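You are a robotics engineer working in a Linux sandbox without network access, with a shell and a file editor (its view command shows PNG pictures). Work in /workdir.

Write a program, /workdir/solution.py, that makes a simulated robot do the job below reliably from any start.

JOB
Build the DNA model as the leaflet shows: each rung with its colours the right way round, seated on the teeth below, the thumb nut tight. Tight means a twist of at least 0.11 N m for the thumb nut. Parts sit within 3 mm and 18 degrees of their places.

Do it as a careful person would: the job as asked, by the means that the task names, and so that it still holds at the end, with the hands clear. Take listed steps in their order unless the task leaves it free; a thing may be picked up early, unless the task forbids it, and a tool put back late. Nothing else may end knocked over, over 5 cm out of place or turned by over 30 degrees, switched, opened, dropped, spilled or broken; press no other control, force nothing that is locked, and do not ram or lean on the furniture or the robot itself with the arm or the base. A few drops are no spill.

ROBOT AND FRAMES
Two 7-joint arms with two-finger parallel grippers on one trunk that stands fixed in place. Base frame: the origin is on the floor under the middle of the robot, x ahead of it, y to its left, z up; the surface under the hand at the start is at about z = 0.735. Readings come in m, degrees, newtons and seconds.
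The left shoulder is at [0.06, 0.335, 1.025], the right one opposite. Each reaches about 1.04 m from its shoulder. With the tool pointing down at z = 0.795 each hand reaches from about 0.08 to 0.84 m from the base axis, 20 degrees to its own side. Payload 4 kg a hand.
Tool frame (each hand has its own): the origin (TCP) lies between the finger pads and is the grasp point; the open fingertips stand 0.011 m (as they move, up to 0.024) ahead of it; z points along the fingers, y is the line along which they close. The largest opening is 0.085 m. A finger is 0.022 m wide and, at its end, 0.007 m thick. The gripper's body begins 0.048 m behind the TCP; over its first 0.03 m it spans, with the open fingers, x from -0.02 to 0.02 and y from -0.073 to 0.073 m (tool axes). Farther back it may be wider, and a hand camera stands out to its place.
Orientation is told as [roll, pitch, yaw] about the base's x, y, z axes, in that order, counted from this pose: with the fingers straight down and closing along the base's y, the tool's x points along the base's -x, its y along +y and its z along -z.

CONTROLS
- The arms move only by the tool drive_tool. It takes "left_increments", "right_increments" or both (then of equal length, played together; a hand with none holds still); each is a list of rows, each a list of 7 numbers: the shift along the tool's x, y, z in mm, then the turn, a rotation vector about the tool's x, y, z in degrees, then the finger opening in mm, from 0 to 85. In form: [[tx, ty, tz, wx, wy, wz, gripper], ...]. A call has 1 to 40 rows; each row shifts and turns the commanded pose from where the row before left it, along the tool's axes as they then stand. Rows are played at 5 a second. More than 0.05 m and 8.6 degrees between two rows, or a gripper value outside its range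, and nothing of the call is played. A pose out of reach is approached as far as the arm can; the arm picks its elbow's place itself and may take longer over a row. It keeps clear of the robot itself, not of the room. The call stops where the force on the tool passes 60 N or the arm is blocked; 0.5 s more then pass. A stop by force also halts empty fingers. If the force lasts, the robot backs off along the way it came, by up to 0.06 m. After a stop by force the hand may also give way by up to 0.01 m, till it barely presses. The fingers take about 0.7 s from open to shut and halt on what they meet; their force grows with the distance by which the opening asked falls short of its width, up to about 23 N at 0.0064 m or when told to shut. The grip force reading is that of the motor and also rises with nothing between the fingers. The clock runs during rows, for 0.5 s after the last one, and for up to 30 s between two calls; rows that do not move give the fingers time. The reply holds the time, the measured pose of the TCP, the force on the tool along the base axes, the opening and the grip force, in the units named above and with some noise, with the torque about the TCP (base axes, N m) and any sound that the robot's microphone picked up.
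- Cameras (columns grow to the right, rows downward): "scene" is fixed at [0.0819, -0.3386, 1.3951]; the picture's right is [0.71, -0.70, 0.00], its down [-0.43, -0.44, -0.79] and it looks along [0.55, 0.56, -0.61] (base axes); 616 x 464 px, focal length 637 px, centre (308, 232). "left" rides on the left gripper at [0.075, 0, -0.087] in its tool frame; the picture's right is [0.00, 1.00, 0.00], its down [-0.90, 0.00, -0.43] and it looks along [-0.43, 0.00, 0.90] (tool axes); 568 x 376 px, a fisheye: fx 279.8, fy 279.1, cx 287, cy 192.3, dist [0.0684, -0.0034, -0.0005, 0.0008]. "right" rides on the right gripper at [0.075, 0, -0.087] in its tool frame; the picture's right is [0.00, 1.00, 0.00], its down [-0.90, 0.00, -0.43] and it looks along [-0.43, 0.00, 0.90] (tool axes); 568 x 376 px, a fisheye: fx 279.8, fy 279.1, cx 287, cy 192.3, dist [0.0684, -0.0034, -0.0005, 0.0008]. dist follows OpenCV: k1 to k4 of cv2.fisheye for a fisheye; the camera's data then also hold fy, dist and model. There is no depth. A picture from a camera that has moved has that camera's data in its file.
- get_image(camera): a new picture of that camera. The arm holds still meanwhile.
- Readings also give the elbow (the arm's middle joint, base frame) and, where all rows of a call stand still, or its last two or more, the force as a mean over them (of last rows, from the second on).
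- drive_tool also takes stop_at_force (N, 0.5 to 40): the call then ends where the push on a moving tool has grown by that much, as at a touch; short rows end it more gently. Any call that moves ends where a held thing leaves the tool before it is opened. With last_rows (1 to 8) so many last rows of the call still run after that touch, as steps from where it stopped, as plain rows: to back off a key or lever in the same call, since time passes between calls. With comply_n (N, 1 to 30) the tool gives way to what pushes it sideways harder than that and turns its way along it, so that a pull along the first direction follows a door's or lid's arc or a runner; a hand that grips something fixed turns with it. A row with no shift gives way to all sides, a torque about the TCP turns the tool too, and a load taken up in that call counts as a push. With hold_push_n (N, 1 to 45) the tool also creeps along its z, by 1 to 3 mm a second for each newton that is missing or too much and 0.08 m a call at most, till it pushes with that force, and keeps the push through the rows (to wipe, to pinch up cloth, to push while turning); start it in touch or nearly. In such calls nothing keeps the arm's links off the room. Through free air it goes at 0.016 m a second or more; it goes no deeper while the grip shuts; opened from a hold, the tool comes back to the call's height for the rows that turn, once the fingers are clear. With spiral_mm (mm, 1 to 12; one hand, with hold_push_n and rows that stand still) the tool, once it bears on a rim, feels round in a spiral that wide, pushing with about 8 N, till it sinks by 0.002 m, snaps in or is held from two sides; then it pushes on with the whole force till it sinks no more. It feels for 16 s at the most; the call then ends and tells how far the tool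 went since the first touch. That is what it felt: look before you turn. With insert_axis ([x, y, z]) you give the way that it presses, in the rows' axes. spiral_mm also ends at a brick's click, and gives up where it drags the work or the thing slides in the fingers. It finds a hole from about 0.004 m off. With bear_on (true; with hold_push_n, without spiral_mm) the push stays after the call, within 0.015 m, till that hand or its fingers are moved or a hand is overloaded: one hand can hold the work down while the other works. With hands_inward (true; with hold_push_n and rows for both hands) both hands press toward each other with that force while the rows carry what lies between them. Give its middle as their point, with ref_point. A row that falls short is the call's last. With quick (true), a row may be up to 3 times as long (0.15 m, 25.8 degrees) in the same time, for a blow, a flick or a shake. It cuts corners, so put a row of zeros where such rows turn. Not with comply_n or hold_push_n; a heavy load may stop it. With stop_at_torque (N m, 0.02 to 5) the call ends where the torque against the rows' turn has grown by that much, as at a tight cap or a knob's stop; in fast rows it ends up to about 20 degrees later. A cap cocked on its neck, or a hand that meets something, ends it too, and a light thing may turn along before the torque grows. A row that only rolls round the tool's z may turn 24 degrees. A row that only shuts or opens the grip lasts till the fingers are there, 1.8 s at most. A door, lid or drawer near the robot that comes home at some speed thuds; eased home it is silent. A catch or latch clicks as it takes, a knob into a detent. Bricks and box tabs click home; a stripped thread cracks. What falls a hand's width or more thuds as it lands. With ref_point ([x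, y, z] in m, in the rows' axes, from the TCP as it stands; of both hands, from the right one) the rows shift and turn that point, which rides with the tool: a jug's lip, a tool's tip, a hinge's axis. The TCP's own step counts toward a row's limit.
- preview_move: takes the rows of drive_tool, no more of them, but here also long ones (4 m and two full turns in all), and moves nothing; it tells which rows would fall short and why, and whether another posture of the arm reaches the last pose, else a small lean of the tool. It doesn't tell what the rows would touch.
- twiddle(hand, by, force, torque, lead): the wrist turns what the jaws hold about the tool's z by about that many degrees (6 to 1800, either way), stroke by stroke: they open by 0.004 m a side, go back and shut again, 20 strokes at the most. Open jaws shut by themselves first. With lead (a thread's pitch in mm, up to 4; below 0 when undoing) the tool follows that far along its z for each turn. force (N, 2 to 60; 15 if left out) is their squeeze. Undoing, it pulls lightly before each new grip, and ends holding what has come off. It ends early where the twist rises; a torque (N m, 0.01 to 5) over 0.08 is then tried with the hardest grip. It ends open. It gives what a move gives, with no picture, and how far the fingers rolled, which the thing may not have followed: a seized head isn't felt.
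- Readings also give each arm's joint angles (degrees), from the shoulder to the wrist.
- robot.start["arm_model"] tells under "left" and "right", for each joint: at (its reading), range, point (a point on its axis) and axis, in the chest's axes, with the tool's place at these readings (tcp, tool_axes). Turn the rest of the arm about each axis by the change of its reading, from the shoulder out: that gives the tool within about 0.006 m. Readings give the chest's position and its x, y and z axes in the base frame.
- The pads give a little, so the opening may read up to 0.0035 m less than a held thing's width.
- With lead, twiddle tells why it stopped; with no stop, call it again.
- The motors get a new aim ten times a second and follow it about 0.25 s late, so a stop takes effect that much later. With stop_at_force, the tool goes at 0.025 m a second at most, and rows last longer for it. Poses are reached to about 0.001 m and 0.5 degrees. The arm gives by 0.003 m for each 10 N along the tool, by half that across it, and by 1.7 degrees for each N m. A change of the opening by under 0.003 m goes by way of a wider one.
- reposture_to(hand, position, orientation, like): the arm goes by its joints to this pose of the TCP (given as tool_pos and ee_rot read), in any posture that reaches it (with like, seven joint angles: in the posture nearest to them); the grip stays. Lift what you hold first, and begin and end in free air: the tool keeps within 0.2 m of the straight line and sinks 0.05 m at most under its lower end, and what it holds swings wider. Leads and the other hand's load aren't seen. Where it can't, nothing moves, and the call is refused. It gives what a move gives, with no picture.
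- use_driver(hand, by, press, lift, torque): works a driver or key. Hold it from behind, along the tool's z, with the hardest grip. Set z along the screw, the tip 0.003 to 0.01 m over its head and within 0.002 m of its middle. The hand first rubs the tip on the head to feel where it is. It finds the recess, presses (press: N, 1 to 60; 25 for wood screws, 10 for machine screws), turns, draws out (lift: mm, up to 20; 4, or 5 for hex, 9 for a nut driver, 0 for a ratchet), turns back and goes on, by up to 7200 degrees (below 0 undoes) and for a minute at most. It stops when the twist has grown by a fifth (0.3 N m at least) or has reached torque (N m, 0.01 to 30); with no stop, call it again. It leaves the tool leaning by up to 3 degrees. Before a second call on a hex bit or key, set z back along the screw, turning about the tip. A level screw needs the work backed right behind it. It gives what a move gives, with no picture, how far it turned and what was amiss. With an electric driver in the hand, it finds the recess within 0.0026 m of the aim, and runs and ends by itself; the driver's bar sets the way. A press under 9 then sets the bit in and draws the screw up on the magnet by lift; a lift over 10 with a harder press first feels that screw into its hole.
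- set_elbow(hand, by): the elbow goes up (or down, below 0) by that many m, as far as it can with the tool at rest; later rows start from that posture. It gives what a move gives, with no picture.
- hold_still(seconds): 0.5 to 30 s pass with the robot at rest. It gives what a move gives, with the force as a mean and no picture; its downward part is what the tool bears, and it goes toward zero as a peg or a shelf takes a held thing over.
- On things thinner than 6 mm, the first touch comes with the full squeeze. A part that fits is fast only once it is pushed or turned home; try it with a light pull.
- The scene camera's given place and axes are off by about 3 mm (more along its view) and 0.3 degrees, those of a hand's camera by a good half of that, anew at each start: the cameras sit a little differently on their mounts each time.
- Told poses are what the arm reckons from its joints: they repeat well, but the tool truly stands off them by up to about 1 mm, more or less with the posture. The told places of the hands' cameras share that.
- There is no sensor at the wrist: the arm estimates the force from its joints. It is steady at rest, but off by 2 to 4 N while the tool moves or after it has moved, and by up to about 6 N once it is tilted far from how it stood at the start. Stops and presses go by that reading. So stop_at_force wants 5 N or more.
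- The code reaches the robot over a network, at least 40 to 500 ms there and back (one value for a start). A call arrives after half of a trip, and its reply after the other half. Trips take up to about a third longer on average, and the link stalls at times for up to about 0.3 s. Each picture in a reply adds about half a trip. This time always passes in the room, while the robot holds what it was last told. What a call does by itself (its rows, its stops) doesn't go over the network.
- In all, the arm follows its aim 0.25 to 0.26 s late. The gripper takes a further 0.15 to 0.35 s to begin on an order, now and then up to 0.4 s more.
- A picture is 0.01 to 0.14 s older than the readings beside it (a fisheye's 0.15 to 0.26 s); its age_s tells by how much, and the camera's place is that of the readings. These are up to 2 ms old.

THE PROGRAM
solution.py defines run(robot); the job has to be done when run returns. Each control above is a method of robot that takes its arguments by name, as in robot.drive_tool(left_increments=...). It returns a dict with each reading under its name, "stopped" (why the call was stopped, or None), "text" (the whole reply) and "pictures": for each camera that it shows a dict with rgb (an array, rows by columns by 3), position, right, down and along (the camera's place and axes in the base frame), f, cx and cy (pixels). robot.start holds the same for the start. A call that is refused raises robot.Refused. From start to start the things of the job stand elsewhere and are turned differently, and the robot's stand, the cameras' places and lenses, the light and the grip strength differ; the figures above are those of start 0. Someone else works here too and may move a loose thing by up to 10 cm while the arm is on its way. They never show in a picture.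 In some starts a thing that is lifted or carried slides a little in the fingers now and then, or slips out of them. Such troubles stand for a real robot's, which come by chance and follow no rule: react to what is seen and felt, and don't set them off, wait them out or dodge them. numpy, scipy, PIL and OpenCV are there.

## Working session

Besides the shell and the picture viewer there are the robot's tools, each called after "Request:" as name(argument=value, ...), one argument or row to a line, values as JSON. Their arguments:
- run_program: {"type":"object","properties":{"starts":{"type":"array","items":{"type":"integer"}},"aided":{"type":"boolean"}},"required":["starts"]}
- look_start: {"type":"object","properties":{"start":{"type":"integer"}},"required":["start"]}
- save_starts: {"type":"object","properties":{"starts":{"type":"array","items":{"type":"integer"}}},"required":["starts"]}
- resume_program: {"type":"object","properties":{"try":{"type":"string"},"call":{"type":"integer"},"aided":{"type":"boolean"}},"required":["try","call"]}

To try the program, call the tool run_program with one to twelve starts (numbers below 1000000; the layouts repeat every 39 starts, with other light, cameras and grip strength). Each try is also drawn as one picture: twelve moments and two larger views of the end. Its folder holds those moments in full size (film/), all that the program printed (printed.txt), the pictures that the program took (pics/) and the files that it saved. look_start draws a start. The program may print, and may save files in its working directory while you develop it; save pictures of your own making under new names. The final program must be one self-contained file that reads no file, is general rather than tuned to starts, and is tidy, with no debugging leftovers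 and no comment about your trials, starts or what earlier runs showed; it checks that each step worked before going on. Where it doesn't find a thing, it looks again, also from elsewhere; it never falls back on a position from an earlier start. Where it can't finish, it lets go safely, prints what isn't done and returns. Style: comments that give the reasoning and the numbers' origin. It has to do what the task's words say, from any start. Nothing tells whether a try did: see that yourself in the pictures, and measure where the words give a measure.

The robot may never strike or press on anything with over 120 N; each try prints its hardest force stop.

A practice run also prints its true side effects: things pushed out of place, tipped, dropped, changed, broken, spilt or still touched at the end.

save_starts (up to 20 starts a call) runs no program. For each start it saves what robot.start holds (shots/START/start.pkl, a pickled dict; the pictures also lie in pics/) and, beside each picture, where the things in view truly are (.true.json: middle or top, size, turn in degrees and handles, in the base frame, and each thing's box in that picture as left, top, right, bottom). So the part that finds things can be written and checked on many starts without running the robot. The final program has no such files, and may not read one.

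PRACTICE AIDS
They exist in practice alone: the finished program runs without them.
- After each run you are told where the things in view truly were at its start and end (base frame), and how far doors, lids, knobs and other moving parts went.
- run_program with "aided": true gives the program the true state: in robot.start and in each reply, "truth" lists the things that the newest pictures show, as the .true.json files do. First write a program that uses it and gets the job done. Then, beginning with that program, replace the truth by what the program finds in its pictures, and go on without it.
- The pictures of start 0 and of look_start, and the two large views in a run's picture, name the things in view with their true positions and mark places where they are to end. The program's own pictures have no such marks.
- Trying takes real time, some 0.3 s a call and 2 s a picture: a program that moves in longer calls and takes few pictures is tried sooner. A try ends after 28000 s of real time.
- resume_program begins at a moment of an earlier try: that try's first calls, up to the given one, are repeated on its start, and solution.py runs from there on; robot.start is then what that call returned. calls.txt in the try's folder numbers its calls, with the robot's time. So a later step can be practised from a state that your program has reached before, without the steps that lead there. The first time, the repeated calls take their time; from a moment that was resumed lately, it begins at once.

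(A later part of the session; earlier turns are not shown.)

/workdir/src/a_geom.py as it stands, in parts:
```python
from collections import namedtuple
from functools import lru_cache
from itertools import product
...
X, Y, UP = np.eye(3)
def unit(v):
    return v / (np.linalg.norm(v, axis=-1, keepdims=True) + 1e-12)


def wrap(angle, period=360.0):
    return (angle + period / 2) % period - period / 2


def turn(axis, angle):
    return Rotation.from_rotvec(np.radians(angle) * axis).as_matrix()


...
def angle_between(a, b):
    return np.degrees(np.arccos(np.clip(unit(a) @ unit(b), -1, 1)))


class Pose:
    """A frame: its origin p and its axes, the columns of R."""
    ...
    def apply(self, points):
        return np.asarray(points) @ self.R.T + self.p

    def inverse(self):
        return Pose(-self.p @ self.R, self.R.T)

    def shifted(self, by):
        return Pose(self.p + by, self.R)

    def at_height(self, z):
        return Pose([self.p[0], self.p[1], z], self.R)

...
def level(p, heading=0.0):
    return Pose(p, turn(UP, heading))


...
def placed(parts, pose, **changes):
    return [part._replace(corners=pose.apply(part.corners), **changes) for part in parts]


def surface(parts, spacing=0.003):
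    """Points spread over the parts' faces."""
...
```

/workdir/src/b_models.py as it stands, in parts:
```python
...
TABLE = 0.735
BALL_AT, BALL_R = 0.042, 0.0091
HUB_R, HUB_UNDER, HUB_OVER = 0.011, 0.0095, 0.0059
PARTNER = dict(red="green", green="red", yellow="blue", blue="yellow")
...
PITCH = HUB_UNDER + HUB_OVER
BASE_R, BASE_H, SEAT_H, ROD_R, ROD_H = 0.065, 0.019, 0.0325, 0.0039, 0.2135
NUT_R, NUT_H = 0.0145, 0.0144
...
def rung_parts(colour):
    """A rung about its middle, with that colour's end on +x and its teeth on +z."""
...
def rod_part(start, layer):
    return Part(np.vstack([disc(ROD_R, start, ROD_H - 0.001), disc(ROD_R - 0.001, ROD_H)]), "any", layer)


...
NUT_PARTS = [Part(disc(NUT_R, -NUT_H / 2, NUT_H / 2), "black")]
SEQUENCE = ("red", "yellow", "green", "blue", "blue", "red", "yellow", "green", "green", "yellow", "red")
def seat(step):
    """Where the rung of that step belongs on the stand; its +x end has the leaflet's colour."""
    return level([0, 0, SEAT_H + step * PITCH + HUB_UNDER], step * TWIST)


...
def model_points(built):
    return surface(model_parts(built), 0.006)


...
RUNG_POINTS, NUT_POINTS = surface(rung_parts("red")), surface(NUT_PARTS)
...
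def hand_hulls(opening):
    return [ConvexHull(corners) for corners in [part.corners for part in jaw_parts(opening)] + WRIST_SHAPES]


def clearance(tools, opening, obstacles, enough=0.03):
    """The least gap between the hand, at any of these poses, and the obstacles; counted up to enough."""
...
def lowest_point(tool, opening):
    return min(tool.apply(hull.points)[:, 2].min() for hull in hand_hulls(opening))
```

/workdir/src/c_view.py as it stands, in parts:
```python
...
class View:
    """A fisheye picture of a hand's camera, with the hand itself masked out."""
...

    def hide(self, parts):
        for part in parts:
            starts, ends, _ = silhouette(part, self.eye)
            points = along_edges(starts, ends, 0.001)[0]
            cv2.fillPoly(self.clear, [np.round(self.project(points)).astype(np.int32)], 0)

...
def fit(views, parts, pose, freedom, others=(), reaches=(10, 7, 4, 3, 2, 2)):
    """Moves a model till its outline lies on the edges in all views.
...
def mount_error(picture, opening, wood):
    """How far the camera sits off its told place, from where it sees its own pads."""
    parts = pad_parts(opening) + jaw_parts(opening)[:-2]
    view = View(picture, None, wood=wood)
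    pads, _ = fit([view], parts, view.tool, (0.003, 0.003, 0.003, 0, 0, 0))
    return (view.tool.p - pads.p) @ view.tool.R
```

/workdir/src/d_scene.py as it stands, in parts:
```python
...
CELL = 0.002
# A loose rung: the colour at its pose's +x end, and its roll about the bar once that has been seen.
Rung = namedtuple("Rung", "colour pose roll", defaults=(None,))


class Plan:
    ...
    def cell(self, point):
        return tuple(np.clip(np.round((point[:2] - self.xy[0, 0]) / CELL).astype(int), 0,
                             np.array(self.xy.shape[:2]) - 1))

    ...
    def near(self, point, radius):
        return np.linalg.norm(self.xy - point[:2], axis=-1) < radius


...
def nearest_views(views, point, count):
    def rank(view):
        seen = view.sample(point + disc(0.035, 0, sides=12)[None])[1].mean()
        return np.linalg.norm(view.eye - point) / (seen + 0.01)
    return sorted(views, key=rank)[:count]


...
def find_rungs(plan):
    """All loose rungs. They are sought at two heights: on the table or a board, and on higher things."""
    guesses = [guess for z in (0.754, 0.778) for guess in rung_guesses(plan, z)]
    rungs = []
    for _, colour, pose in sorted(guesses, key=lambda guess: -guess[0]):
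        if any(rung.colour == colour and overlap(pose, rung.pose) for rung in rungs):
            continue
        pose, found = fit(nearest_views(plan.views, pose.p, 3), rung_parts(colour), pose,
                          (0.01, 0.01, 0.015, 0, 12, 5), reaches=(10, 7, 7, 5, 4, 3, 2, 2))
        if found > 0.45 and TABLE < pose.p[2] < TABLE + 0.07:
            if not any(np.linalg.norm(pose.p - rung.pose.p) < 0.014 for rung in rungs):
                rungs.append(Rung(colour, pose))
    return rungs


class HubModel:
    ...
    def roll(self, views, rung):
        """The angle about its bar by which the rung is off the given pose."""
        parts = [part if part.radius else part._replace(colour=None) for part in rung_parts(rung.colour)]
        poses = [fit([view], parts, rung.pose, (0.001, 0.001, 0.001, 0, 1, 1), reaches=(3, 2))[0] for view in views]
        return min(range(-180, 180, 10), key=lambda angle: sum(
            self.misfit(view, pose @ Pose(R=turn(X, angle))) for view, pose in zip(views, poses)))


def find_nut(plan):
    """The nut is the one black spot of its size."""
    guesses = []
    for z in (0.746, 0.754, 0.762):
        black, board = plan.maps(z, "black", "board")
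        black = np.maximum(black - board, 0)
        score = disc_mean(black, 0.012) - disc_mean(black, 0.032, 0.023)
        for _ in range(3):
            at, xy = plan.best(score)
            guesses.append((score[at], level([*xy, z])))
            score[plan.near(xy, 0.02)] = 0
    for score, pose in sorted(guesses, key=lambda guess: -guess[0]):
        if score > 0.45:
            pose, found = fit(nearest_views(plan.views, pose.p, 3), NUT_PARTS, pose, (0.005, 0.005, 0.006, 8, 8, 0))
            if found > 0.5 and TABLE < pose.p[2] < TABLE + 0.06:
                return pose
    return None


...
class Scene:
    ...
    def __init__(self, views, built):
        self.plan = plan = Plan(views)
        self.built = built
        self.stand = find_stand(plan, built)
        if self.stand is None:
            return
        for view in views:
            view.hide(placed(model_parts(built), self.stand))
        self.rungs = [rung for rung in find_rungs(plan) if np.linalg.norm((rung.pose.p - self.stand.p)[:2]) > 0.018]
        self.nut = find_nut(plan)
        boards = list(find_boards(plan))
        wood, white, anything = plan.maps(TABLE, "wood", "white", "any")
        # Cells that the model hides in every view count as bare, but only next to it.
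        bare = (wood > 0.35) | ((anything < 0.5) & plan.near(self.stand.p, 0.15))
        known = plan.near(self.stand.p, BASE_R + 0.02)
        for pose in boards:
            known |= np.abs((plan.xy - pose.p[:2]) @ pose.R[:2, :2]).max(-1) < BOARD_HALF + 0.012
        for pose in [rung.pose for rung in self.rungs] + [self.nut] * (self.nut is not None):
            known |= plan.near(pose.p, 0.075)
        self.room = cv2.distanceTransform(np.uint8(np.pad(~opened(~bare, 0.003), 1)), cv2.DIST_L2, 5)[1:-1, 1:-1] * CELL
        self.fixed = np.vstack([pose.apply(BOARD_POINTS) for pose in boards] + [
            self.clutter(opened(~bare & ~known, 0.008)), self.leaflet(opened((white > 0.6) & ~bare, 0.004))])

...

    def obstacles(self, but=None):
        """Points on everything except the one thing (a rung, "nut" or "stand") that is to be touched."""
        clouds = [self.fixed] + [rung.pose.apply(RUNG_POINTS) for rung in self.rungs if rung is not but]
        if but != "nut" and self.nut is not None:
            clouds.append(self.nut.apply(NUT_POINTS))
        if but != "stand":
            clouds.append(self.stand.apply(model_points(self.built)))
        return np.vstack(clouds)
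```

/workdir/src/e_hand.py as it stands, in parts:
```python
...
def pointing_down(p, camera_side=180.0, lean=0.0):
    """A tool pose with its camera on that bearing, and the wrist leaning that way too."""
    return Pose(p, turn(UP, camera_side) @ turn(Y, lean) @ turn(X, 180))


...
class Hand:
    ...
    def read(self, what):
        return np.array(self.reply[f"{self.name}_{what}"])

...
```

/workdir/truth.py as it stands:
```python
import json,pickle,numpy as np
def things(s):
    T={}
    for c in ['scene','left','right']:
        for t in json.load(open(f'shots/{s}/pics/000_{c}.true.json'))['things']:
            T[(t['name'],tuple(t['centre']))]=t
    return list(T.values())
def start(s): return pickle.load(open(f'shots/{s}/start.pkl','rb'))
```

```bash
cd /workdir && python -c "
import truth,numpy as np
for s in range(39):
    T=truth.things(s)
    o=[]
    for t in T:
        if 'nut' in t['name'] and (t.get('tilt',0)>2 or abs(t['centre'][2]-.758)>.002): o.append(('nut',np.round(t['centre'],3).tolist(),t.get('tilt')))
        if ' and ' in t['name'] and t.get('tilt',0)>4: o.append((t['name'][0],np.round(t['centre'],3).tolist(),t['tilt']))
    st=[t for t in T if 'stand' in t['name']][0]
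    print(s,len([t for t in T if ' and ' in t['name']]),np.round(st['centre'][:2],2),round(st['yaw']),*o)
print(T[0])
"; cat ds.py | head -30; head -20 runs/009_start1/calls.txt | cut -c1-150; ls runs/009_start1 | head
```

```text
0 11 [0.59 0.18] 9
1 11 [0.65 0.14] 176 ('b', [0.667, 0.45, 0.756], 24) ('g', [0.467, -0.217, 0.746], 9) ('nut', [0.647, -0.123, 0.75], 0)
2 11 [0.57 0.14] -20 ('b', [0.691, 0.309, 0.748], 27) ('g', [0.441, -0.013, 0.748], 5) ('g', [0.407, -0.105, 0.746], 90) ('nut', [0.693, -0.165, 0.747], 22)
3 11 [0.63 0.11] 176 ('b', [0.797, 0.252, 0.751], 13)
4 11 [0.49 0.16] -170 ('g', [0.461, -0.022, 0.748], 5) ('g', [0.505, -0.217, 0.752], 10)
5 11 [0.64 0.09] 62 ('b', [0.711, 0.454, 0.748], 5) ('g', [0.488, -0.077, 0.748], 5) ('g', [0.494, -0.261, 0.746], 90)
6 11 [0.62 0.09] -171 ('b', [0.708, 0.461, 0.746], 90) ('g', [0.744, -0.079, 0.752], 10)
7 11 [0.51 0.16] -85 ('b', [0.707, 0.291, 0.748], 7)
8 11 [0.68 0.14] -12 ('b', [0.725, 0.442, 0.756], 27) ('g', [0.497, -0.019, 0.748], 5) ('g', [0.761, -0.04, 0.748], 5) ('nut', [0.73, -0.197, 0.75], 0)
9 11 [0.63 0.15] -104 ('g', [0.443, -0.012, 0.748], 5) ('g', [0.44, -0.171, 0.748], 5) ('nut', [0.707, -0.179, 0.742], 0)
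10 11 [0.55 0.2 ] 160 ('nut', [0.713, -0.138, 0.742], 0)
11 11 [0.39 0.14] 126
12 11 [0.43 0.13] -27 ('b', [0.559, 0.424, 0.757], 28) ('g', [0.437, -0.019, 0.748], 5)
13 11 [0.52 0.08] -117 ('b', [0.776, 0.241, 0.748], 5) ('nut', [0.751, -0.234, 0.747], 20)
14 11 [0.39 0.14] -27
15 11 [0.5  0.15] -113
16 11 [0.51 0.21] 73 ('nut', [0.697, -0.146, 0.746], 18)
17 11 [0.68 0.09] 31 ('g', [0.475, -0.271, 0.748], 5) ('nut', [0.738, -0.26, 0.742], 0)
18 11 [0.68 0.15] 78 ('b', [0.662, 0.451, 0.756], 27) ('nut', [0.716, -0.199, 0.742], 0)
19 11 [0.42 0.2 ] -168 ('nut', [0.733, -0.141, 0.742], 0)
20 11 [0.72 0.04] -59 ('b', [0.709, 0.411, 0.748], 5) ('b', [0.488, 0.21, 0.746], 90) ('g', [0.488, -0.109, 0.748], 11) ('g', [0.73, -0.125, 0.754], 7) ('g', [0.501, -0.304, 0.751], 10) ('nut', [0.727, -0.289, 0.75], 0)
21 11 [0.48 0.25] 156 ('g', [0.46, 0.543, 0.752], 10) ('b', [0.656, 0.611, 0.746], 90) ('nut', [0.71, -0.076, 0.742], 0)
22 11 [0.42 0.14] -44 ('b', [0.659, 0.499, 0.748], 5) ('g', [0.607, -0.157, 0.756], 28)
23 11 [0.73 0.24] 124 ('g', [0.499, -0.088, 0.748], 25)
24 11 [0.55 0.14] -50 ('g', [0.42, -0.014, 0.748], 5)
25 11 [0.44 0.08] 39 ('nut', [0.649, -0.204, 0.754], 16)
26 11 [0.63 0.13] 167 ('b', [0.642, 0.504, 0.748], 139) ('b', [0.566, 0.48, 0.752], 12) ('nut', [0.712, -0.176, 0.742], 0)
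27 11 [0.64 0.03] 167 ('g', [0.436, 0.366, 0.748], 5)
28 11 [0.54 0.1 ] 25 ('g', [0.508, 0.396, 0.752], 10) ('g', [0.766, -0.064, 0.746], 90) ('nut', [0.779, -0.27, 0.742], 0)
29 11 [0.66 0.15] 180 ('nut', [0.676, -0.186, 0.75], 0)
30 11 [0.57 0.19] 66
31 11 [0.69 0.14] -71 ('b', [0.711, 0.424, 0.748], 5) ('b', [0.715, 0.298, 0.748], 26) ('g', [0.712, -0.028, 0.748], 5)
32 11 [0.68 0.08] 95 ('b', [0.716, 0.253, 0.748], 5) ('g', [0.489, -0.063, 0.756], 28) ('nut', [0.697, -0.243, 0.746], 18)
33 11 [0.55 0.04] -58 ('nut', [0.827, -0.32, 0.742], 0)
34 11 [0.68 0.09] 126 ('b', [0.672, 0.455, 0.748], 23)
35 11 [0.51 0.15] 60 ('nut', [0.681, -0.152, 0.754], 20)
36 11 [0.71 0.07] -18
37 11 [0.6  0.14] 126 ('b', [0.695, 0.491, 0.751], 10) ('g', [0.481, -0.219, 0.748], 5) ('nut', [0.719, -0.183, 0.742], 0)
38 11 [0.57 0.08] -66 ('b', [0.766, 0.244, 0.748], 5)
{'name': 'helix stand', 'centre': [0.568, 0.085, 0.842], 'size': [0.13, 0.13, 0.214], 'yaw': -66.0, 'tilt': 0, 'foot_top_z': [0.735, 0.949], 'box': [454, 150, 572, 266]}
import pickle,glob,numpy as np
from vis import *
def looks(run):
    out=[]
    for f in sorted(glob.glob(f'runs/{run}/look*.pkl')):
        r=pickle.load(open(f,'rb')); c=list(r['pictures'])[0]; d=r['pictures'][c]
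        d={k:(np.array(v) if isinstance(v,list) else v) for k,v in d.items()}
        d['tag']=f.split('/')[-1][4:-4]; d['truth']=r.get('truth'); d['state']=r['state']; d['hand']=c
        out.append(d)
    return out
1 1.0 s drive_tool
2 3.2 s drive_tool
3 5.1 s drive_tool
4 5.2 s get_image
5 7.4 s drive_tool
6 7.6 s get_image
7 9.5 s drive_tool
8 9.7 s get_image
9 11.2 s drive_tool
10 11.4 s get_image
11 13.2 s drive_tool
12 13.4 s get_image
13 16.0 s drive_tool
14 17.7 s drive_tool
15 17.9 s get_image
16 19.5 s drive_tool
17 19.7 s get_image
18 21.2 s drive_tool
19 21.4 s get_image
20 23.8 s drive_tool
calls.txt
film
film.png
log.txt
look001_right_cal.pkl
look002_left_cal.pkl
look003_right_survey.pkl
look004_right_survey.pkl
look005_right_survey.pkl
look006_left_survey.pkl
```

```bash
cd /workdir && python - <<'E'
import re
p='src/d_scene.py'; s=open(p).read()
s=s.replace('''# A loose rung: the colour at its pose's +x end, and its roll about the bar once that has been seen.
Rung = namedtuple("Rung", "colour pose roll", defaults=(None,))
''','''

class Thing(namedtuple("Thing", "name pose roll", defaults=(0,))):
    """The nut, or a rung named for the colour at its +x end. It is rolled about its pose's x axis."""

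    @property
    def parts(self):
        return placed(NUT_PARTS if self.name == "nut" else rung_parts(self.name), Pose(R=turn(X, self.roll)))

    @property
    def points(self):
        return self.pose.apply((NUT_POINTS if self.name == "nut" else RUNG_POINTS) @ turn(X, self.roll).T)

    @property
    def upright(self):
        return abs(self.roll) <= 10 and self.pose.tilt < 7
''')
s=s.replace("rung.colour == colour","rung.name == colour").replace("rungs.append(Rung(colour, pose))","rungs.append(Thing(colour, pose))").replace("rung_parts(rung.colour)]","rung_parts(rung.name)]")
s=s.replace('''        if score > 0.45:
            pose, found = fit(nearest_views(plan.views, pose.p, 3), NUT_PARTS, pose, (0.005, 0.005, 0.006, 8, 8, 0))
            if found > 0.5 and TABLE < pose.p[2] < TABLE + 0.06:
                return pose
    return None
''','''        if score > 0.35:
            nut, found = fit_nut(nearest_views(plan.views, pose.p, 3), pose.p)
            if found > 0.5 and TABLE < nut.pose.p[2] < TABLE + 0.06:
                return [nut]
    return []
''')
s=s.replace('''def find_nut(plan):
''','''def fit_nut(views, middle):
    """The nut lying flat or, only where that fits clearly better, standing on its rim."""
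    fits = []
    for heading, roll in [(0, 0)] + [(heading, 90) for heading in range(0, 180, 30)]:
        nut = Thing("nut", level(middle, heading), roll)
        pose, found = fit(views, nut.parts, nut.pose, (0.005, 0.005, 0.006, *((0, 0, 15) if roll else (10, 10, 0))))
        fits.append((nut._replace(pose=pose), found - 0.1 * bool(roll)))
    return max(fits, key=lambda pair: pair[1])


def find_nut(plan):
''')
s=s.replace('''        self.rungs = [rung for rung in find_rungs(plan) if np.linalg.norm((rung.pose.p - self.stand.p)[:2]) > 0.018]
        self.nut = find_nut(plan)
''','''        self.things = [thing for thing in find_rungs(plan) + find_nut(plan)
                       if np.linalg.norm((thing.pose.p - self.stand.p)[:2]) > 0.018]
''')
s=s.replace('''        for pose in [rung.pose for rung in self.rungs] + [self.nut] * (self.nut is not None):
            known |= plan.near(pose.p, 0.075)
''','''        for thing in self.things:
            known |= plan.near(thing.pose.p, 0.075)
''')
s=s[:s.index("    def obstacles(self")]+'''    def obstacles(self, but=None, stand=True):
        """Points on everything but the thing that is to be touched."""
        clouds = [self.fixed] + [thing.points for thing in self.things if thing is not but]
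        return np.vstack(clouds + [self.stand.apply(model_points(self.built))] * stand)
'''
open(p,'w').write(s)

p='src/c_view.py'; s=open(p).read()
s=s.replace('''    def hide(self, parts):''','''    def riding(self):
        """The same picture placed in the tool's frame, for what the hand holds."""
        view = copy(self)
        view.eye, view.axes = self.tool.inverse().apply(self.eye), self.axes @ self.tool.R
        return view

    def hide(self, parts):''')
open(p,'w').write(s)
p='src/a_geom.py'; s=open(p).read()
s=s.replace("from functools","from copy import copy\nfrom functools")
open(p,'w').write(s)
E
cat > t4.py <<'E'
from dev import *
def grip_at(place, side, lean, depth):
    R = pointing_down((0, 0, 0), 0, lean).R
    return level(place * X, side) @ Pose([0.011 - lean / 7000, 0, -depth] - R @ [0.011, 0, 0.024], R)
for lean in (28,30,32,35,38,42,45):
    g=grip_at(0,-8,lean,0.007)
    out=[]
    for step in (0,1,5,10):
        pts=model_points(step); 
        T=[(seat(step).at_height(z)@g) for z in np.arange(seat(step).p[2],0.23,0.01)]
        rod=surface([rod_part(SEAT_H+step*PITCH+0.03,0)],0.002)
        out.append((round(1000*min(min((tool.inverse().apply(rod)@h.equations[:,:3].T+h.equations[:,3]).max(1).min() for h in hand_hulls(0.022)[-7:]) for tool in T),1), round(1000*clearance(T[:1],0.04,pts),1)))
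    print(lean,out)
E
python t4.py
```

```text
28 [(np.float64(-4.9), np.float64(-3.8)), (np.float64(-4.9), np.float64(-3.6)), (np.float64(7.5), np.float64(9.4)), (np.float64(7.5), np.float64(9.4))]
30 [(np.float64(-1.8), np.float64(-1.3)), (np.float64(-1.7), np.float64(-0.7)), (np.float64(7.5), np.float64(9.4)), (np.float64(7.5), np.float64(9.4))]
32 [(np.float64(1.0), np.float64(1.9)), (np.float64(1.1), np.float64(2.7)), (np.float64(7.5), np.float64(9.4)), (np.float64(7.5), np.float64(9.4))]
35 [(np.float64(5.6), np.float64(5.5)), (np.float64(5.6), np.float64(7.7)), (np.float64(7.5), np.float64(9.4)), (np.float64(7.5), np.float64(9.4))]
38 [(np.float64(7.5), np.float64(10.2)), (np.float64(7.6), np.float64(9.5)), (np.float64(7.5), np.float64(9.4)), (np.float64(7.5), np.float64(9.4))]
42 [(np.float64(7.5), np.float64(10.1)), (np.float64(7.6), np.float64(9.5)), (np.float64(7.5), np.float64(9.4)), (np.float64(7.5), np.float64(9.4))]
45 [(np.float64(7.5), np.float64(9.8)), (np.float64(7.6), np.float64(9.5)), (np.float64(7.5), np.float64(9.4)), (np.float64(7.5), np.float64(9.4))]
```

```bash
cd /workdir && cat > src/e_hand.py <<'E'


# ---------------------------------------------------------------- the arms

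DOWN = np.diag([-1.0, 1.0, -1.0])
# With the TCP this high, the fingers and their load pass 40 mm over the rod.
SAFE_Z = 1.015


class Setback(Exception):
    """A step did not go as meant; the caller makes the hands safe and looks again."""


def pointing_down(p, camera_side=180.0, lean=0.0):
    """A tool pose with its camera on that bearing, and the wrist leaning that way too."""
    return Pose(p, turn(UP, camera_side) @ turn(Y, lean) @ turn(X, 180))


def between(start, end, shift, swing):
    """Poses from just after start up to end, at most that far apart."""
    spin = Rotation.from_matrix(start.R.T @ end.R).as_rotvec()
    count = max(np.linalg.norm(end.p - start.p) / shift, np.degrees(np.linalg.norm(spin)) / swing)
    shares = np.linspace(0, 1, int(count) + 2)[1:]
    return [Pose(start.p + s * (end.p - start.p), start.R @ Rotation.from_rotvec(s * spin).as_matrix()) for s in shares]


def along(path, shift, swing):
    return [pose for start, end in zip(path, path[1:]) for pose in between(start, end, shift, swing)]


def rows_for(path, opening):
    steps = [start.inverse() @ end for start, end in zip(path, path[1:])]
    return [[*map(float, 1000 * step.p), *map(float, Rotation.from_matrix(step.R).as_rotvec(degrees=True)),
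             float(1000 * opening)] for step in steps]


class Hand:
    """One arm with its gripper and camera."""

    def __init__(self, robot, name):
        self.robot, self.name, self.side = robot, name, 1 if name == "left" else -1
        self.reply = robot.start
        self.opening = 0.085
        self.drift, self.mount_error, self.wood = np.zeros(3), np.zeros(3), np.ones(3)
        model = robot.start["arm_model"][name]
        shoulder, elbow, wrist = np.array(model["point"])[[1, 3, 5]]
        self.shoulder = shoulder + robot.start["chest position"]
        self.links = np.linalg.norm([elbow - shoulder, wrist - elbow, model["tcp"] - wrist], axis=1)
        # Every trip goes by way of home, from where a straight move reaches all that the arm can.
        self.home = np.array([0.38, 0.12 + 0.27 * self.side, 1.03])
        self.parked = False
        self.way_out = []

    def read(self, what):
        return np.array(self.reply[f"{self.name}_{what}"])

    @property
    def pose(self):
        """The tool's pose in the frame of the last picture, which the readings miss by up to 1 mm."""
        R = Rotation.from_euler("xyz", self.read("ee_rot"), degrees=True).as_matrix() @ DOWN
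        return Pose(self.read("tool_pos") - self.drift, R)

    @property
    def width(self):
        return float(self.read("gripper_width"))

    @property
    def holding(self):
        """The thinnest grip, on a bar, reads over 5 mm."""
        return self.opening == 0 and self.width > 0.003

    def posture(self, tool):
        """For a tool pose: how far the arm is from its limits (0 at one of them), and joint 7's angle.

        The elbow is taken to stand up and 30 degrees outward, as the arm likes to hold it.
        """
        upper, fore, hand = self.links
        wrist = tool.p - hand * tool.R[:, 2]
        span = np.linalg.norm(wrist - self.shoulder)
        ahead = (wrist - self.shoulder) / span
        up = unit(UP - ahead * ahead[2])
        up = 0.866 * up - 0.5 * self.side * np.cross(ahead, up)
        c = np.clip((upper ** 2 + span ** 2 - fore ** 2) / (2 * upper * span), -1, 0.9999)
        upper_arm = c * ahead + np.sqrt(1 - c * c) * up
        forearm = wrist - self.shoulder - upper * upper_arm
        hinge = np.cross(forearm, tool.R[:, 2])
        joint5 = angle_between(np.cross(upper_arm, forearm), hinge)
        joint6 = angle_between(forearm, tool.R[:, 2])
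        joint7 = wrap(180 + self.side * np.degrees(np.arctan2(hinge @ tool.R[:, 0], hinge @ tool.R[:, 1])))
        # One unit of ease is 0.1 m of reach or 25 degrees of a joint. Joint 6 near 0 locks the wrist.
        # The last two terms keep the wrist off the other, parked hand and off the trunk.
        ease = min((upper + fore - 0.006 - span) / 0.1, (span - 0.27) / 0.1, (115 - joint6) / 25, (joint6 - 15) / 25,
                   (170 - joint5) / 25, (self.side * (wrist[1] - 0.05) + 0.3) / 0.1, (wrist[0] - 0.14) / 0.1)
        return ease, joint7

    def ease(self, tools):
        return min(self.posture(tool)[0] for tool in tools)

    def at_home(self, joint7):
        """The upright pose at home at which joint 7 has that angle."""
        straight = self.posture(pointing_down(self.home))[1]
        return pointing_down(self.home, 180 + self.side * (straight - joint7))

    def can(self, path):
        """Whether the arm itself says that it can follow these poses."""
        rows = rows_for([self.pose] + along([self.pose] + path, 0.5, 100), self.opening)
        return "fall short" not in self.robot.preview_move(**{self.name + "_increments": rows})["text"]

    def drive(self, rows, **options):
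        """Plays rows; tells whether all of them were played."""
        self.parked = False
        for first in range(0, len(rows), 40):
            self.reply = self.robot.drive_tool(**{self.name + "_increments": rows[first:first + 40]}, **options)
            NOW[0] = self.reply["time"]  #dbg
            if self.reply["stopped"]:
                log("stopped", self.name, self.reply["stopped"], eul(self.pose), self.read("force"))  #dbg
                return False
        return True

    def move(self, *path, pace=0.04, rest=0, **options):
        """Goes through the poses at pace metres a row, and stands still for rest more rows."""
        poses = [self.pose] + along([self.pose, *path], pace, 8)
        return self.drive(rows_for(poses + poses[-1:] * rest, self.opening), **options)

    def go(self, *path, **options):
        """A move that has to arrive."""
        if not self.move(*path, **options):
            raise Setback(f"the {self.name} arm was stopped: {self.reply['stopped']}")
        if np.linalg.norm(self.pose.p - path[-1].p) > 0.008:
            raise Setback(f"the {self.name} arm fell short")

    def set_fingers(self, opening):
        self.opening = opening
        self.move(self.pose)

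    def leave(self):
        """Goes back up to the safe height by the way it came down."""
        path = [pose for pose in self.way_out if pose.p[2] > self.pose.p[2] - 0.003]
        if path and not self.move(*path):
            raise Setback(f"the {self.name} arm was stopped on its way up: {self.reply['stopped']}")
        self.way_out = []

    def travel(self, *path, then=(), rest=0):
        """Goes to a path, winding joint 7 at home so that the arm can go on through the poses in then."""
        self.leave()
        aim = self.posture(path[0])[1]
        for joint7 in (aim, aim - 360 * np.sign(aim)):
            # Joint 7 ends at 175 degrees, and the arm's own choice of elbow shifts it by up to 20.
            angles = np.clip([self.read("joint angles")[6], joint7], -155, 155)
            via = [self.at_home(angle) for angle in np.linspace(*angles, 4)]
            if abs(joint7) < 230 and self.can([*via, *path, *then]):
                self.way_out = list(path[::-1])
                return self.go(*via, *path, rest=rest)
        raise Setback(f"the {self.name} arm cannot reach {np.round(path[-1].p, 2)}")

    def park(self):
        """Waits on its own side, at least 0.2 m from wherever the other wrist may go."""
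        if not self.parked:
            self.travel(pointing_down([0.3, 0.05 + 0.5 * self.side, 1.03]))
            self.parked = True

    def picture(self):
        return self.robot.get_image(camera=self.name)["pictures"][self.name]

    def look(self):
        view = View(self.picture(), self.width, self.mount_error, self.wood)
        self.drift = self.read("tool_pos") - view.tool.p
        keep(view, self)  #dbg
        return view

    def look_from(self, pose):
        """A picture is up to 0.26 s old, so the arm first stands still for two rows."""
        self.go(pose, rest=2)
        return self.look()

    def look_twice(self, pose, apart=0.07):
        """A stereo pair, from either side of the pose."""
        return [self.look_from(pose @ Pose([0, side * apart / 2, 0])) for side in (1, -1)]

    def calibrate(self):
        """Over the bare front of the table: the wood's colour, and the camera's place on the hand."""
        self.go(self.pose.at_height(max(self.pose.p[2], SAFE_Z)))
        self.travel(pointing_down([0.25, 0.05 + 0.3 * self.side, SAFE_Z]), rest=2)
        picture = self.picture()
        self.wood = np.median(picture["rgb"][100:220, 150:420].reshape(-1, 3), axis=0)
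        self.mount_error = mount_error(picture, 0.085, self.wood)
        log("cal", self.name, self.wood, self.mount_error * 1000)  #dbg
        self.park()
E
cat > src/f_plan.py <<'E'


# ---------------------------------------------------------------- choosing a grip

# A grip is the tool's pose in a thing's frame. A way leads to it: from the safe
# height, through a pose to look from and one just above the grip, to the grip.
Way = namedtuple("Way", "merit hand thing grip path")
NUT_STEP = len(SEQUENCE)
# Leaning by 32 degrees, the hand's body just misses the rod at the lowest seat; 36 leaves 7 mm.
LEAN = 36
# The most that the tool can be rolled with its fingertips near the table.
MOST_ROLL = 57


def grip_at(place, side, lean, depth):
    """Closes across the x axis at that place, leaning to that side, the pads' lowest corner that deep."""
    R = pointing_down((0, 0, 0), 0, lean).R
    corner = np.array([0.011 - 0.005 * lean / LEAN, 0, -depth]) if lean >= 0 else np.array([-0.009, 0, -depth])
    return level(place * X, side) @ Pose(corner - R @ [0.011 if lean >= 0 else -0.011, 0, 0.024], R)


# On a hub the pads stop 2.5 mm above its base. They are turned by 8 degrees so
# that they miss the teeth's corners, which would else twist the rung that far.
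RUNG_GRIPS = [grip_at(0, side - 8, LEAN, 0.007) for side in (0, 180)]
NUT_GRIPS = [grip_at(0, side, 0, 0.0037) for side in range(0, 360, 30)]


def opening_for(thing):
    """9 mm to spare on either side."""
    return 0.047 if thing.name == "nut" else 0.04


def moving_grips(thing):
    """Yields grips that are good enough to move a thing on the table, each with its drawback."""
    if thing.name == "nut":
        for side, lean in product(range(0, 360, 180 if thing.roll else 45), (0, 18, 36)):
            yield grip_at(0, side, lean, 0.0037), lean / 1000
        return
    # From the bar beyond the hub, the camera still sees how the hub is rolled. A ball is the last resort.
    places = {-0.0235: 0.0, 0.0235: 0.06, -BALL_AT: 0.12, BALL_AT: 0.12}
    if abs(thing.roll) < 45:
        places[0.0] = 0.02
    for (place, drawback), side, lean in product(places.items(), (0, 180), (0, 18, 36, -15)):
        yield level((0, 0, 0), side) @ grip_at(place, 0, lean, 0.006), drawback + abs(lean) / 600


def name_for(step):
    if step == NUT_STEP:
        return "nut"
    return SEQUENCE[step] if SEQUENCE[step] in ("red", "yellow") else PARTNER[SEQUENCE[step]]


def goal_for(stand, step):
    """Where the part of that step belongs."""
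    if step == NUT_STEP:
        return level(stand.apply((SEAT_H + step * PITCH + 0.0036 + NUT_H / 2) * UP))
    return stand @ seat(step) @ level((0, 0, 0), 0 if SEQUENCE[step] == name_for(step) else 180)


def seat_ease(hand, tool):
    """The ease of coming over the rod, looking from both sides and going down to this tool pose."""
    over = tool.at_height(SAFE_Z - 0.02)
    return hand.ease([tool.at_height(SAFE_Z), over @ Pose(0.04 * Y), over @ Pose(-0.04 * Y), tool])


def fitters(hands, stand, step):
    """Each hand and grip for fitting the part of that step, with the ease it would have on the stand."""
    goal = goal_for(stand, step)
    if step == NUT_STEP:
        return [(hand.ease([(goal @ NUT_GRIPS[0]).shifted(0.03 * UP)]), hand, grip) for hand in hands for grip in NUT_GRIPS]
    return [(seat_ease(hand, goal @ grip), hand, grip) for hand in hands for grip in RUNG_GRIPS]


def way_to(hand, thing, grip, obstacles, enough=0.8):
    """The best way to a grip. Its merit is the least of the arm's ease and the gap round the hand in 15 mm."""
    tool, opening = thing.pose @ grip, opening_for(thing)
    above = tool.shifted(0.025 * UP)
    hover = above.shifted(-0.04 * tool.R[:, 2])
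    near = [tool, above, hover @ Pose(0.035 * Y), hover, hover @ Pose(-0.035 * Y)]
    merit = min(enough, hand.ease(near)) if lowest_point(tool, opening) > TABLE + 0.0005 else -1
    if merit > 0:
        merit = min(merit, clearance(near, opening, obstacles) / 0.015)
    best = Way(-np.inf, hand, thing, grip, None)
    # Far out, the arm can only come up by drawing in towards its shoulder.
    for back in (0, 0.08, 0.16) if merit > 0 else ():
        entry = hover.at_height(SAFE_Z).shifted(back * unit((hand.shoulder - hover.p) * (1, 1, 0)))
        rising = between(hover, entry, 0.03, 8)
        # What the hand carries reaches 55 mm from the thing's middle.
        load = min(np.linalg.norm(obstacles - (pose @ grip.inverse()).p, axis=1).min() for pose in rising[1:])
        slope = min(hand.ease([entry]) + 0.1, clearance(rising, opening, obstacles) / 0.015 - 0.3,
                    (load - 0.055) / 0.015 if back else 1)
        if min(merit, slope) > best.merit:
            best = Way(min(merit, slope), hand, thing, grip, [entry, hover, above, tool])
        if slope >= merit:
            break
    return best


def righted(goal, thing):
    """The frame of a held thing when it is rolled upright over the goal, as far as the table allows."""
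    return goal @ Pose(R=turn(X, -np.clip(thing.roll, -MOST_ROLL, MOST_ROLL)))


def way_to_free_table(scene, hand, thing, grip, takers):
    """The way to set a held thing down on bare table, where a hand can take it with the grip for fitting."""
    height = TABLE + (NUT_H / 2 if thing.name == "nut" else HUB_UNDER)
    takers = takers[::4] if thing.name == "nut" else takers
    places = []
    for xy in product(np.arange(0.28, 0.62, 0.04), np.arange(-0.2, 0.52, 0.05)):
        if scene.room[scene.plan.cell(np.array(xy))] > 0.075:
            for heading in range(0, 360, 30):
                goal = level([*xy, height], heading)
                ease = min(hand.ease([righted(goal, thing) @ grip]), max(other.ease([goal @ hold]) for other, hold in takers))
                places.append((min(ease, 1) + scene.room[scene.plan.cell(goal.p)], goal))
    obstacles = scene.obstacles(but=thing)
    best = Way(0, hand, thing, grip, None)
    for _, goal in sorted(places, key=lambda place: -place[0])[:40]:
        held = thing._replace(pose=righted(goal, thing))
        lowest = min(held.points[:, 2].min(), lowest_point(held.pose @ grip, opening_for(thing)) - 0.001)
        way = way_to(hand, held._replace(pose=held.pose.shifted((TABLE - lowest) * UP)), grip, obstacles)
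        merit = min(way.merit, max(way_to(other, thing._replace(pose=goal), hold, obstacles).merit for other, hold in takers))
        if merit > best.merit:
            best = way._replace(merit=merit)
        if merit > 0.7:
            break
    if best.path is None:
        raise Setback("there is no free place on the table")
    return best


def stand_ease(hands, stand, built):
    """The ease of the hardest step that is still to do."""
    return min(max(ease for ease, _, _ in fitters(hands, stand, step)) for step in range(built, NUT_STEP + 1))


def better_place(scene, hands):
    """A free place for the stand within 42 mm, so that it stays well inside the 5 cm allowed."""
    obstacles = scene.obstacles(stand=False)[:, :2]
    places = [scene.stand.shifted(turn(UP, angle) @ (far * X)) for far in (0.025, 0.042) for angle in range(0, 360, 20)]
    free = [place for place in places if np.linalg.norm(obstacles - place.p[:2], axis=1).min() > BASE_R + 0.006]
    return max([scene.stand] + free, key=lambda place: stand_ease(hands, place, scene.built))
E
cat > src/dbg.py <<'E'


import pickle, time
np.set_printoptions(precision=4, suppress=True, linewidth=200)
NOW = [0.0]
def log(*a):
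    with open('log.txt', 'a') as f: print('%6.1f' % NOW[0], *[round(float(x), 4) if isinstance(x, (float, np.floating)) else x for x in a], file=f)
COUNT = [0]
VIEWS = []
def keep(view, hand):
    COUNT[0] += 1
    with open('views.pkl', 'ab') as f:
        pickle.dump(dict(n=COUNT[0], t=NOW[0], lens=view.lens, opening=hand.width, err=hand.mount_error, wood=hand.wood, hand=hand.name, reading=hand.read('tool_pos')), f)
def eul(P): return np.r_[P.p * 1000, Rotation.from_matrix(P.R).as_euler('xyz', degrees=True)].round(1).tolist()
E
ls -la runs/009_start1 | head -12; ls runs/009_start1/pics | head -5; df -h /workdir | tail -1; du -sh runs
```

```text
total 16628
drwxr-xr-x  4 agent agent    4096 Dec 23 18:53 .
drwxr-xr-x 20 agent agent    4096 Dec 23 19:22 ..
-rw-r--r--  1 agent agent    1386 Jan  1  1970 calls.txt
drwxr-xr-x  2 agent agent    4096 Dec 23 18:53 film
-rw-r--r--  1 agent agent 1455723 Jan  1  1970 film.png
-rw-r--r--  1 agent agent    5111 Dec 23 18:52 log.txt
-rw-r--r--  1 agent agent  645200 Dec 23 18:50 look001_right_cal.pkl
-rw-r--r--  1 agent agent  645202 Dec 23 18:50 look002_left_cal.pkl
-rw-r--r--  1 agent agent  645336 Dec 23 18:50 look003_right_survey.pkl
-rw-r--r--  1 agent agent  645343 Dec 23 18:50 look004_right_survey.pkl
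-rw-r--r--  1 agent agent  645352 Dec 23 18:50 look005_right_survey.pkl
000_left.json
000_left.png
000_right.json
000_right.png
000_scene.json
/dev/vda        252G  1.8G   80G   3% /
282M	runs
```

```bash
cd /workdir && ls runs/009_start1/pics | wc -l; ls runs/009_start1/pics | sed -n 5,14p; ls runs/009_start1/*.pkl | wc -l; cat runs/009_start1/pics/$(ls runs/009_start1/pics | sed -n 7p); echo; cat src/collect1.py | tail -45
```

```text
56
000_scene.json
000_scene.png
005_right.json
005_right.png
007_left.json
007_left.png
009_right.json
009_right.png
012_right.json
012_right.png
24
{"position": [0.1754, -0.2008, 1.0867], "right": [0.0004, 1.0, 0.0007], "down": [0.9003, -0.0007, 0.4354], "along": [0.4354, 0.0004, -0.9003], "f": 279.8, "cx": 287.0, "cy": 192.3, "fy": 279.1, "dist": [0.0684, -0.0034, -0.0005, 0.0008], "model": "fisheye", "age_s": 0.211}
def lean_pose(hub,az,th=35,L=0.006,h0=0.0025):
    t=np.radians(th); R=Rz(az-180)@ori(0,-th,0)
    out=Rz(az)@[1,0,0]
    corner=np.array(hub)+out*L+[0,0,h0]
    return corner-R@[0.011,0,0.024],R
def log(*a):
    with open('log.txt','a') as f: print(*a,file=f)
def shot(b,h,tag,p,R,g=None,**k):
    b.move(h,p,R,g,**k); b.look(h,'_'+h+'_'+tag)
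def run(robot):
    b=Bot(robot); R=ori()
    for h,y in(('right',-0.14),('left',0.38)):
        b.move(h,[0.45,y,1.05],R)
    shot(b,'right','cal',[0.25,-0.2,1.0],R); shot(b,'left','cal',[0.25,0.4,1.0],R)
    for h,y in(('right',-0.14),('left',0.38)):
        for x in(0.42,0.55,0.68): shot(b,h,'survey',[x,y,1.03],R)
        b.move(h,[0.42,y*1.2 if y>0 else -0.3,1.03],R)
    T=b.last['truth']
    for t in T:
        odd='and' in t['name'].split() and t['tilt']>15
        if odd or t['name']=='thumb nut':
            c=np.array(t['centre']); h='left' if c[1]>0.15 else 'right'; y=c[1]
            b.move(h,[min(c[0],0.62),y,1.02],R)
            shot(b,h,'odd',c+[0,0.04,0.09],R); shot(b,h,'odd',c+[0,0,0.055],R)
            b.move(h,[min(c[0],0.62),y,1.02],R); b.move(h,[0.42,0.45 if h=='left' else -0.3,1.03],R)
    h='left'; T=robot.get_image(camera='scene')['truth']
    st=[t for t in T if t['name']=='helix stand'][0]; S=np.array(st['centre']); S[2]=0
    az=(st['yaw']-80)%180+80
    rs=[t for t in T if 'and' in t['name'].split() and t['centre'][2]==0.761 and t['centre'][1]>0.2]
    t=min(rs,key=lambda t:t['centre'][0]-t['centre'][1]); c=np.array(t['centre']); c[2]=0.751
    b.move(h,[0.45,0.4,1.03],ori(0,0,135)); b.move(h,[c[0],c[1]+0.03,0.95],ori(0,0,270))
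    p,Q=lean_pose(c,t['yaw']+180)
    shot(b,h,'hover',p+[0.04,0,0.06],Q,40); shot(b,h,'hover',p+[0,0,0.03],Q,40)
    shot(b,h,'around',p,Q,step=10); b.drive(h,[[0,0,0,0,0,0,0]]); b.look(h,'_left_shut')
    shot(b,h,'held',p+[0,0,0.04],Q,step=10)
    b.move(h,[0.45,0.4,1.03],ori(0,0,270)); b.move(h,[0.45,0.35,1.03],ori(0,0,150))
    p,Q=lean_pose(S+[0,0,0.957],az); b.move(h,[0.45,0.3,1.03],ori(0,0,az-180)); b.move(h,p+[0,0,0.02],Q)
    for dy in(-0.04,0.04): shot(b,h,'tip',p+Q@[0,dy,0]+[0,0,0.01],Q)
    b.move(h,p,Q,step=10); b.move(h,p,Q); b.look(h,'_left_over')
    b.move(h,p-[0,0,0.03],Q,step=3,stop_at_force=8); b.look(h,'_left_in')
    if b.pose(h)[0][2]<p[2]-0.02:
        b.move(h,p-[0,0,0.17],Q,step=10,stop_at_force=10); b.move(h,p-[0,0,0.2],Q,step=2,stop_at_force=6); b.look(h,'_left_seat')
        log('seat base z',b.pose(h)[0][2]-p[2]+0.957)
        b.drive(h,[[0,0,0,0,0,0,40]]); q,_=b.pose(h); o=Rz(az)@[1,0,0]
        shot(b,h,'built',q+o*0.03+[0,0,0.03],Q); shot(b,h,'built',q+o*0.04+Q@[0,0.04,0]+[0,0,0.03],Q)
```

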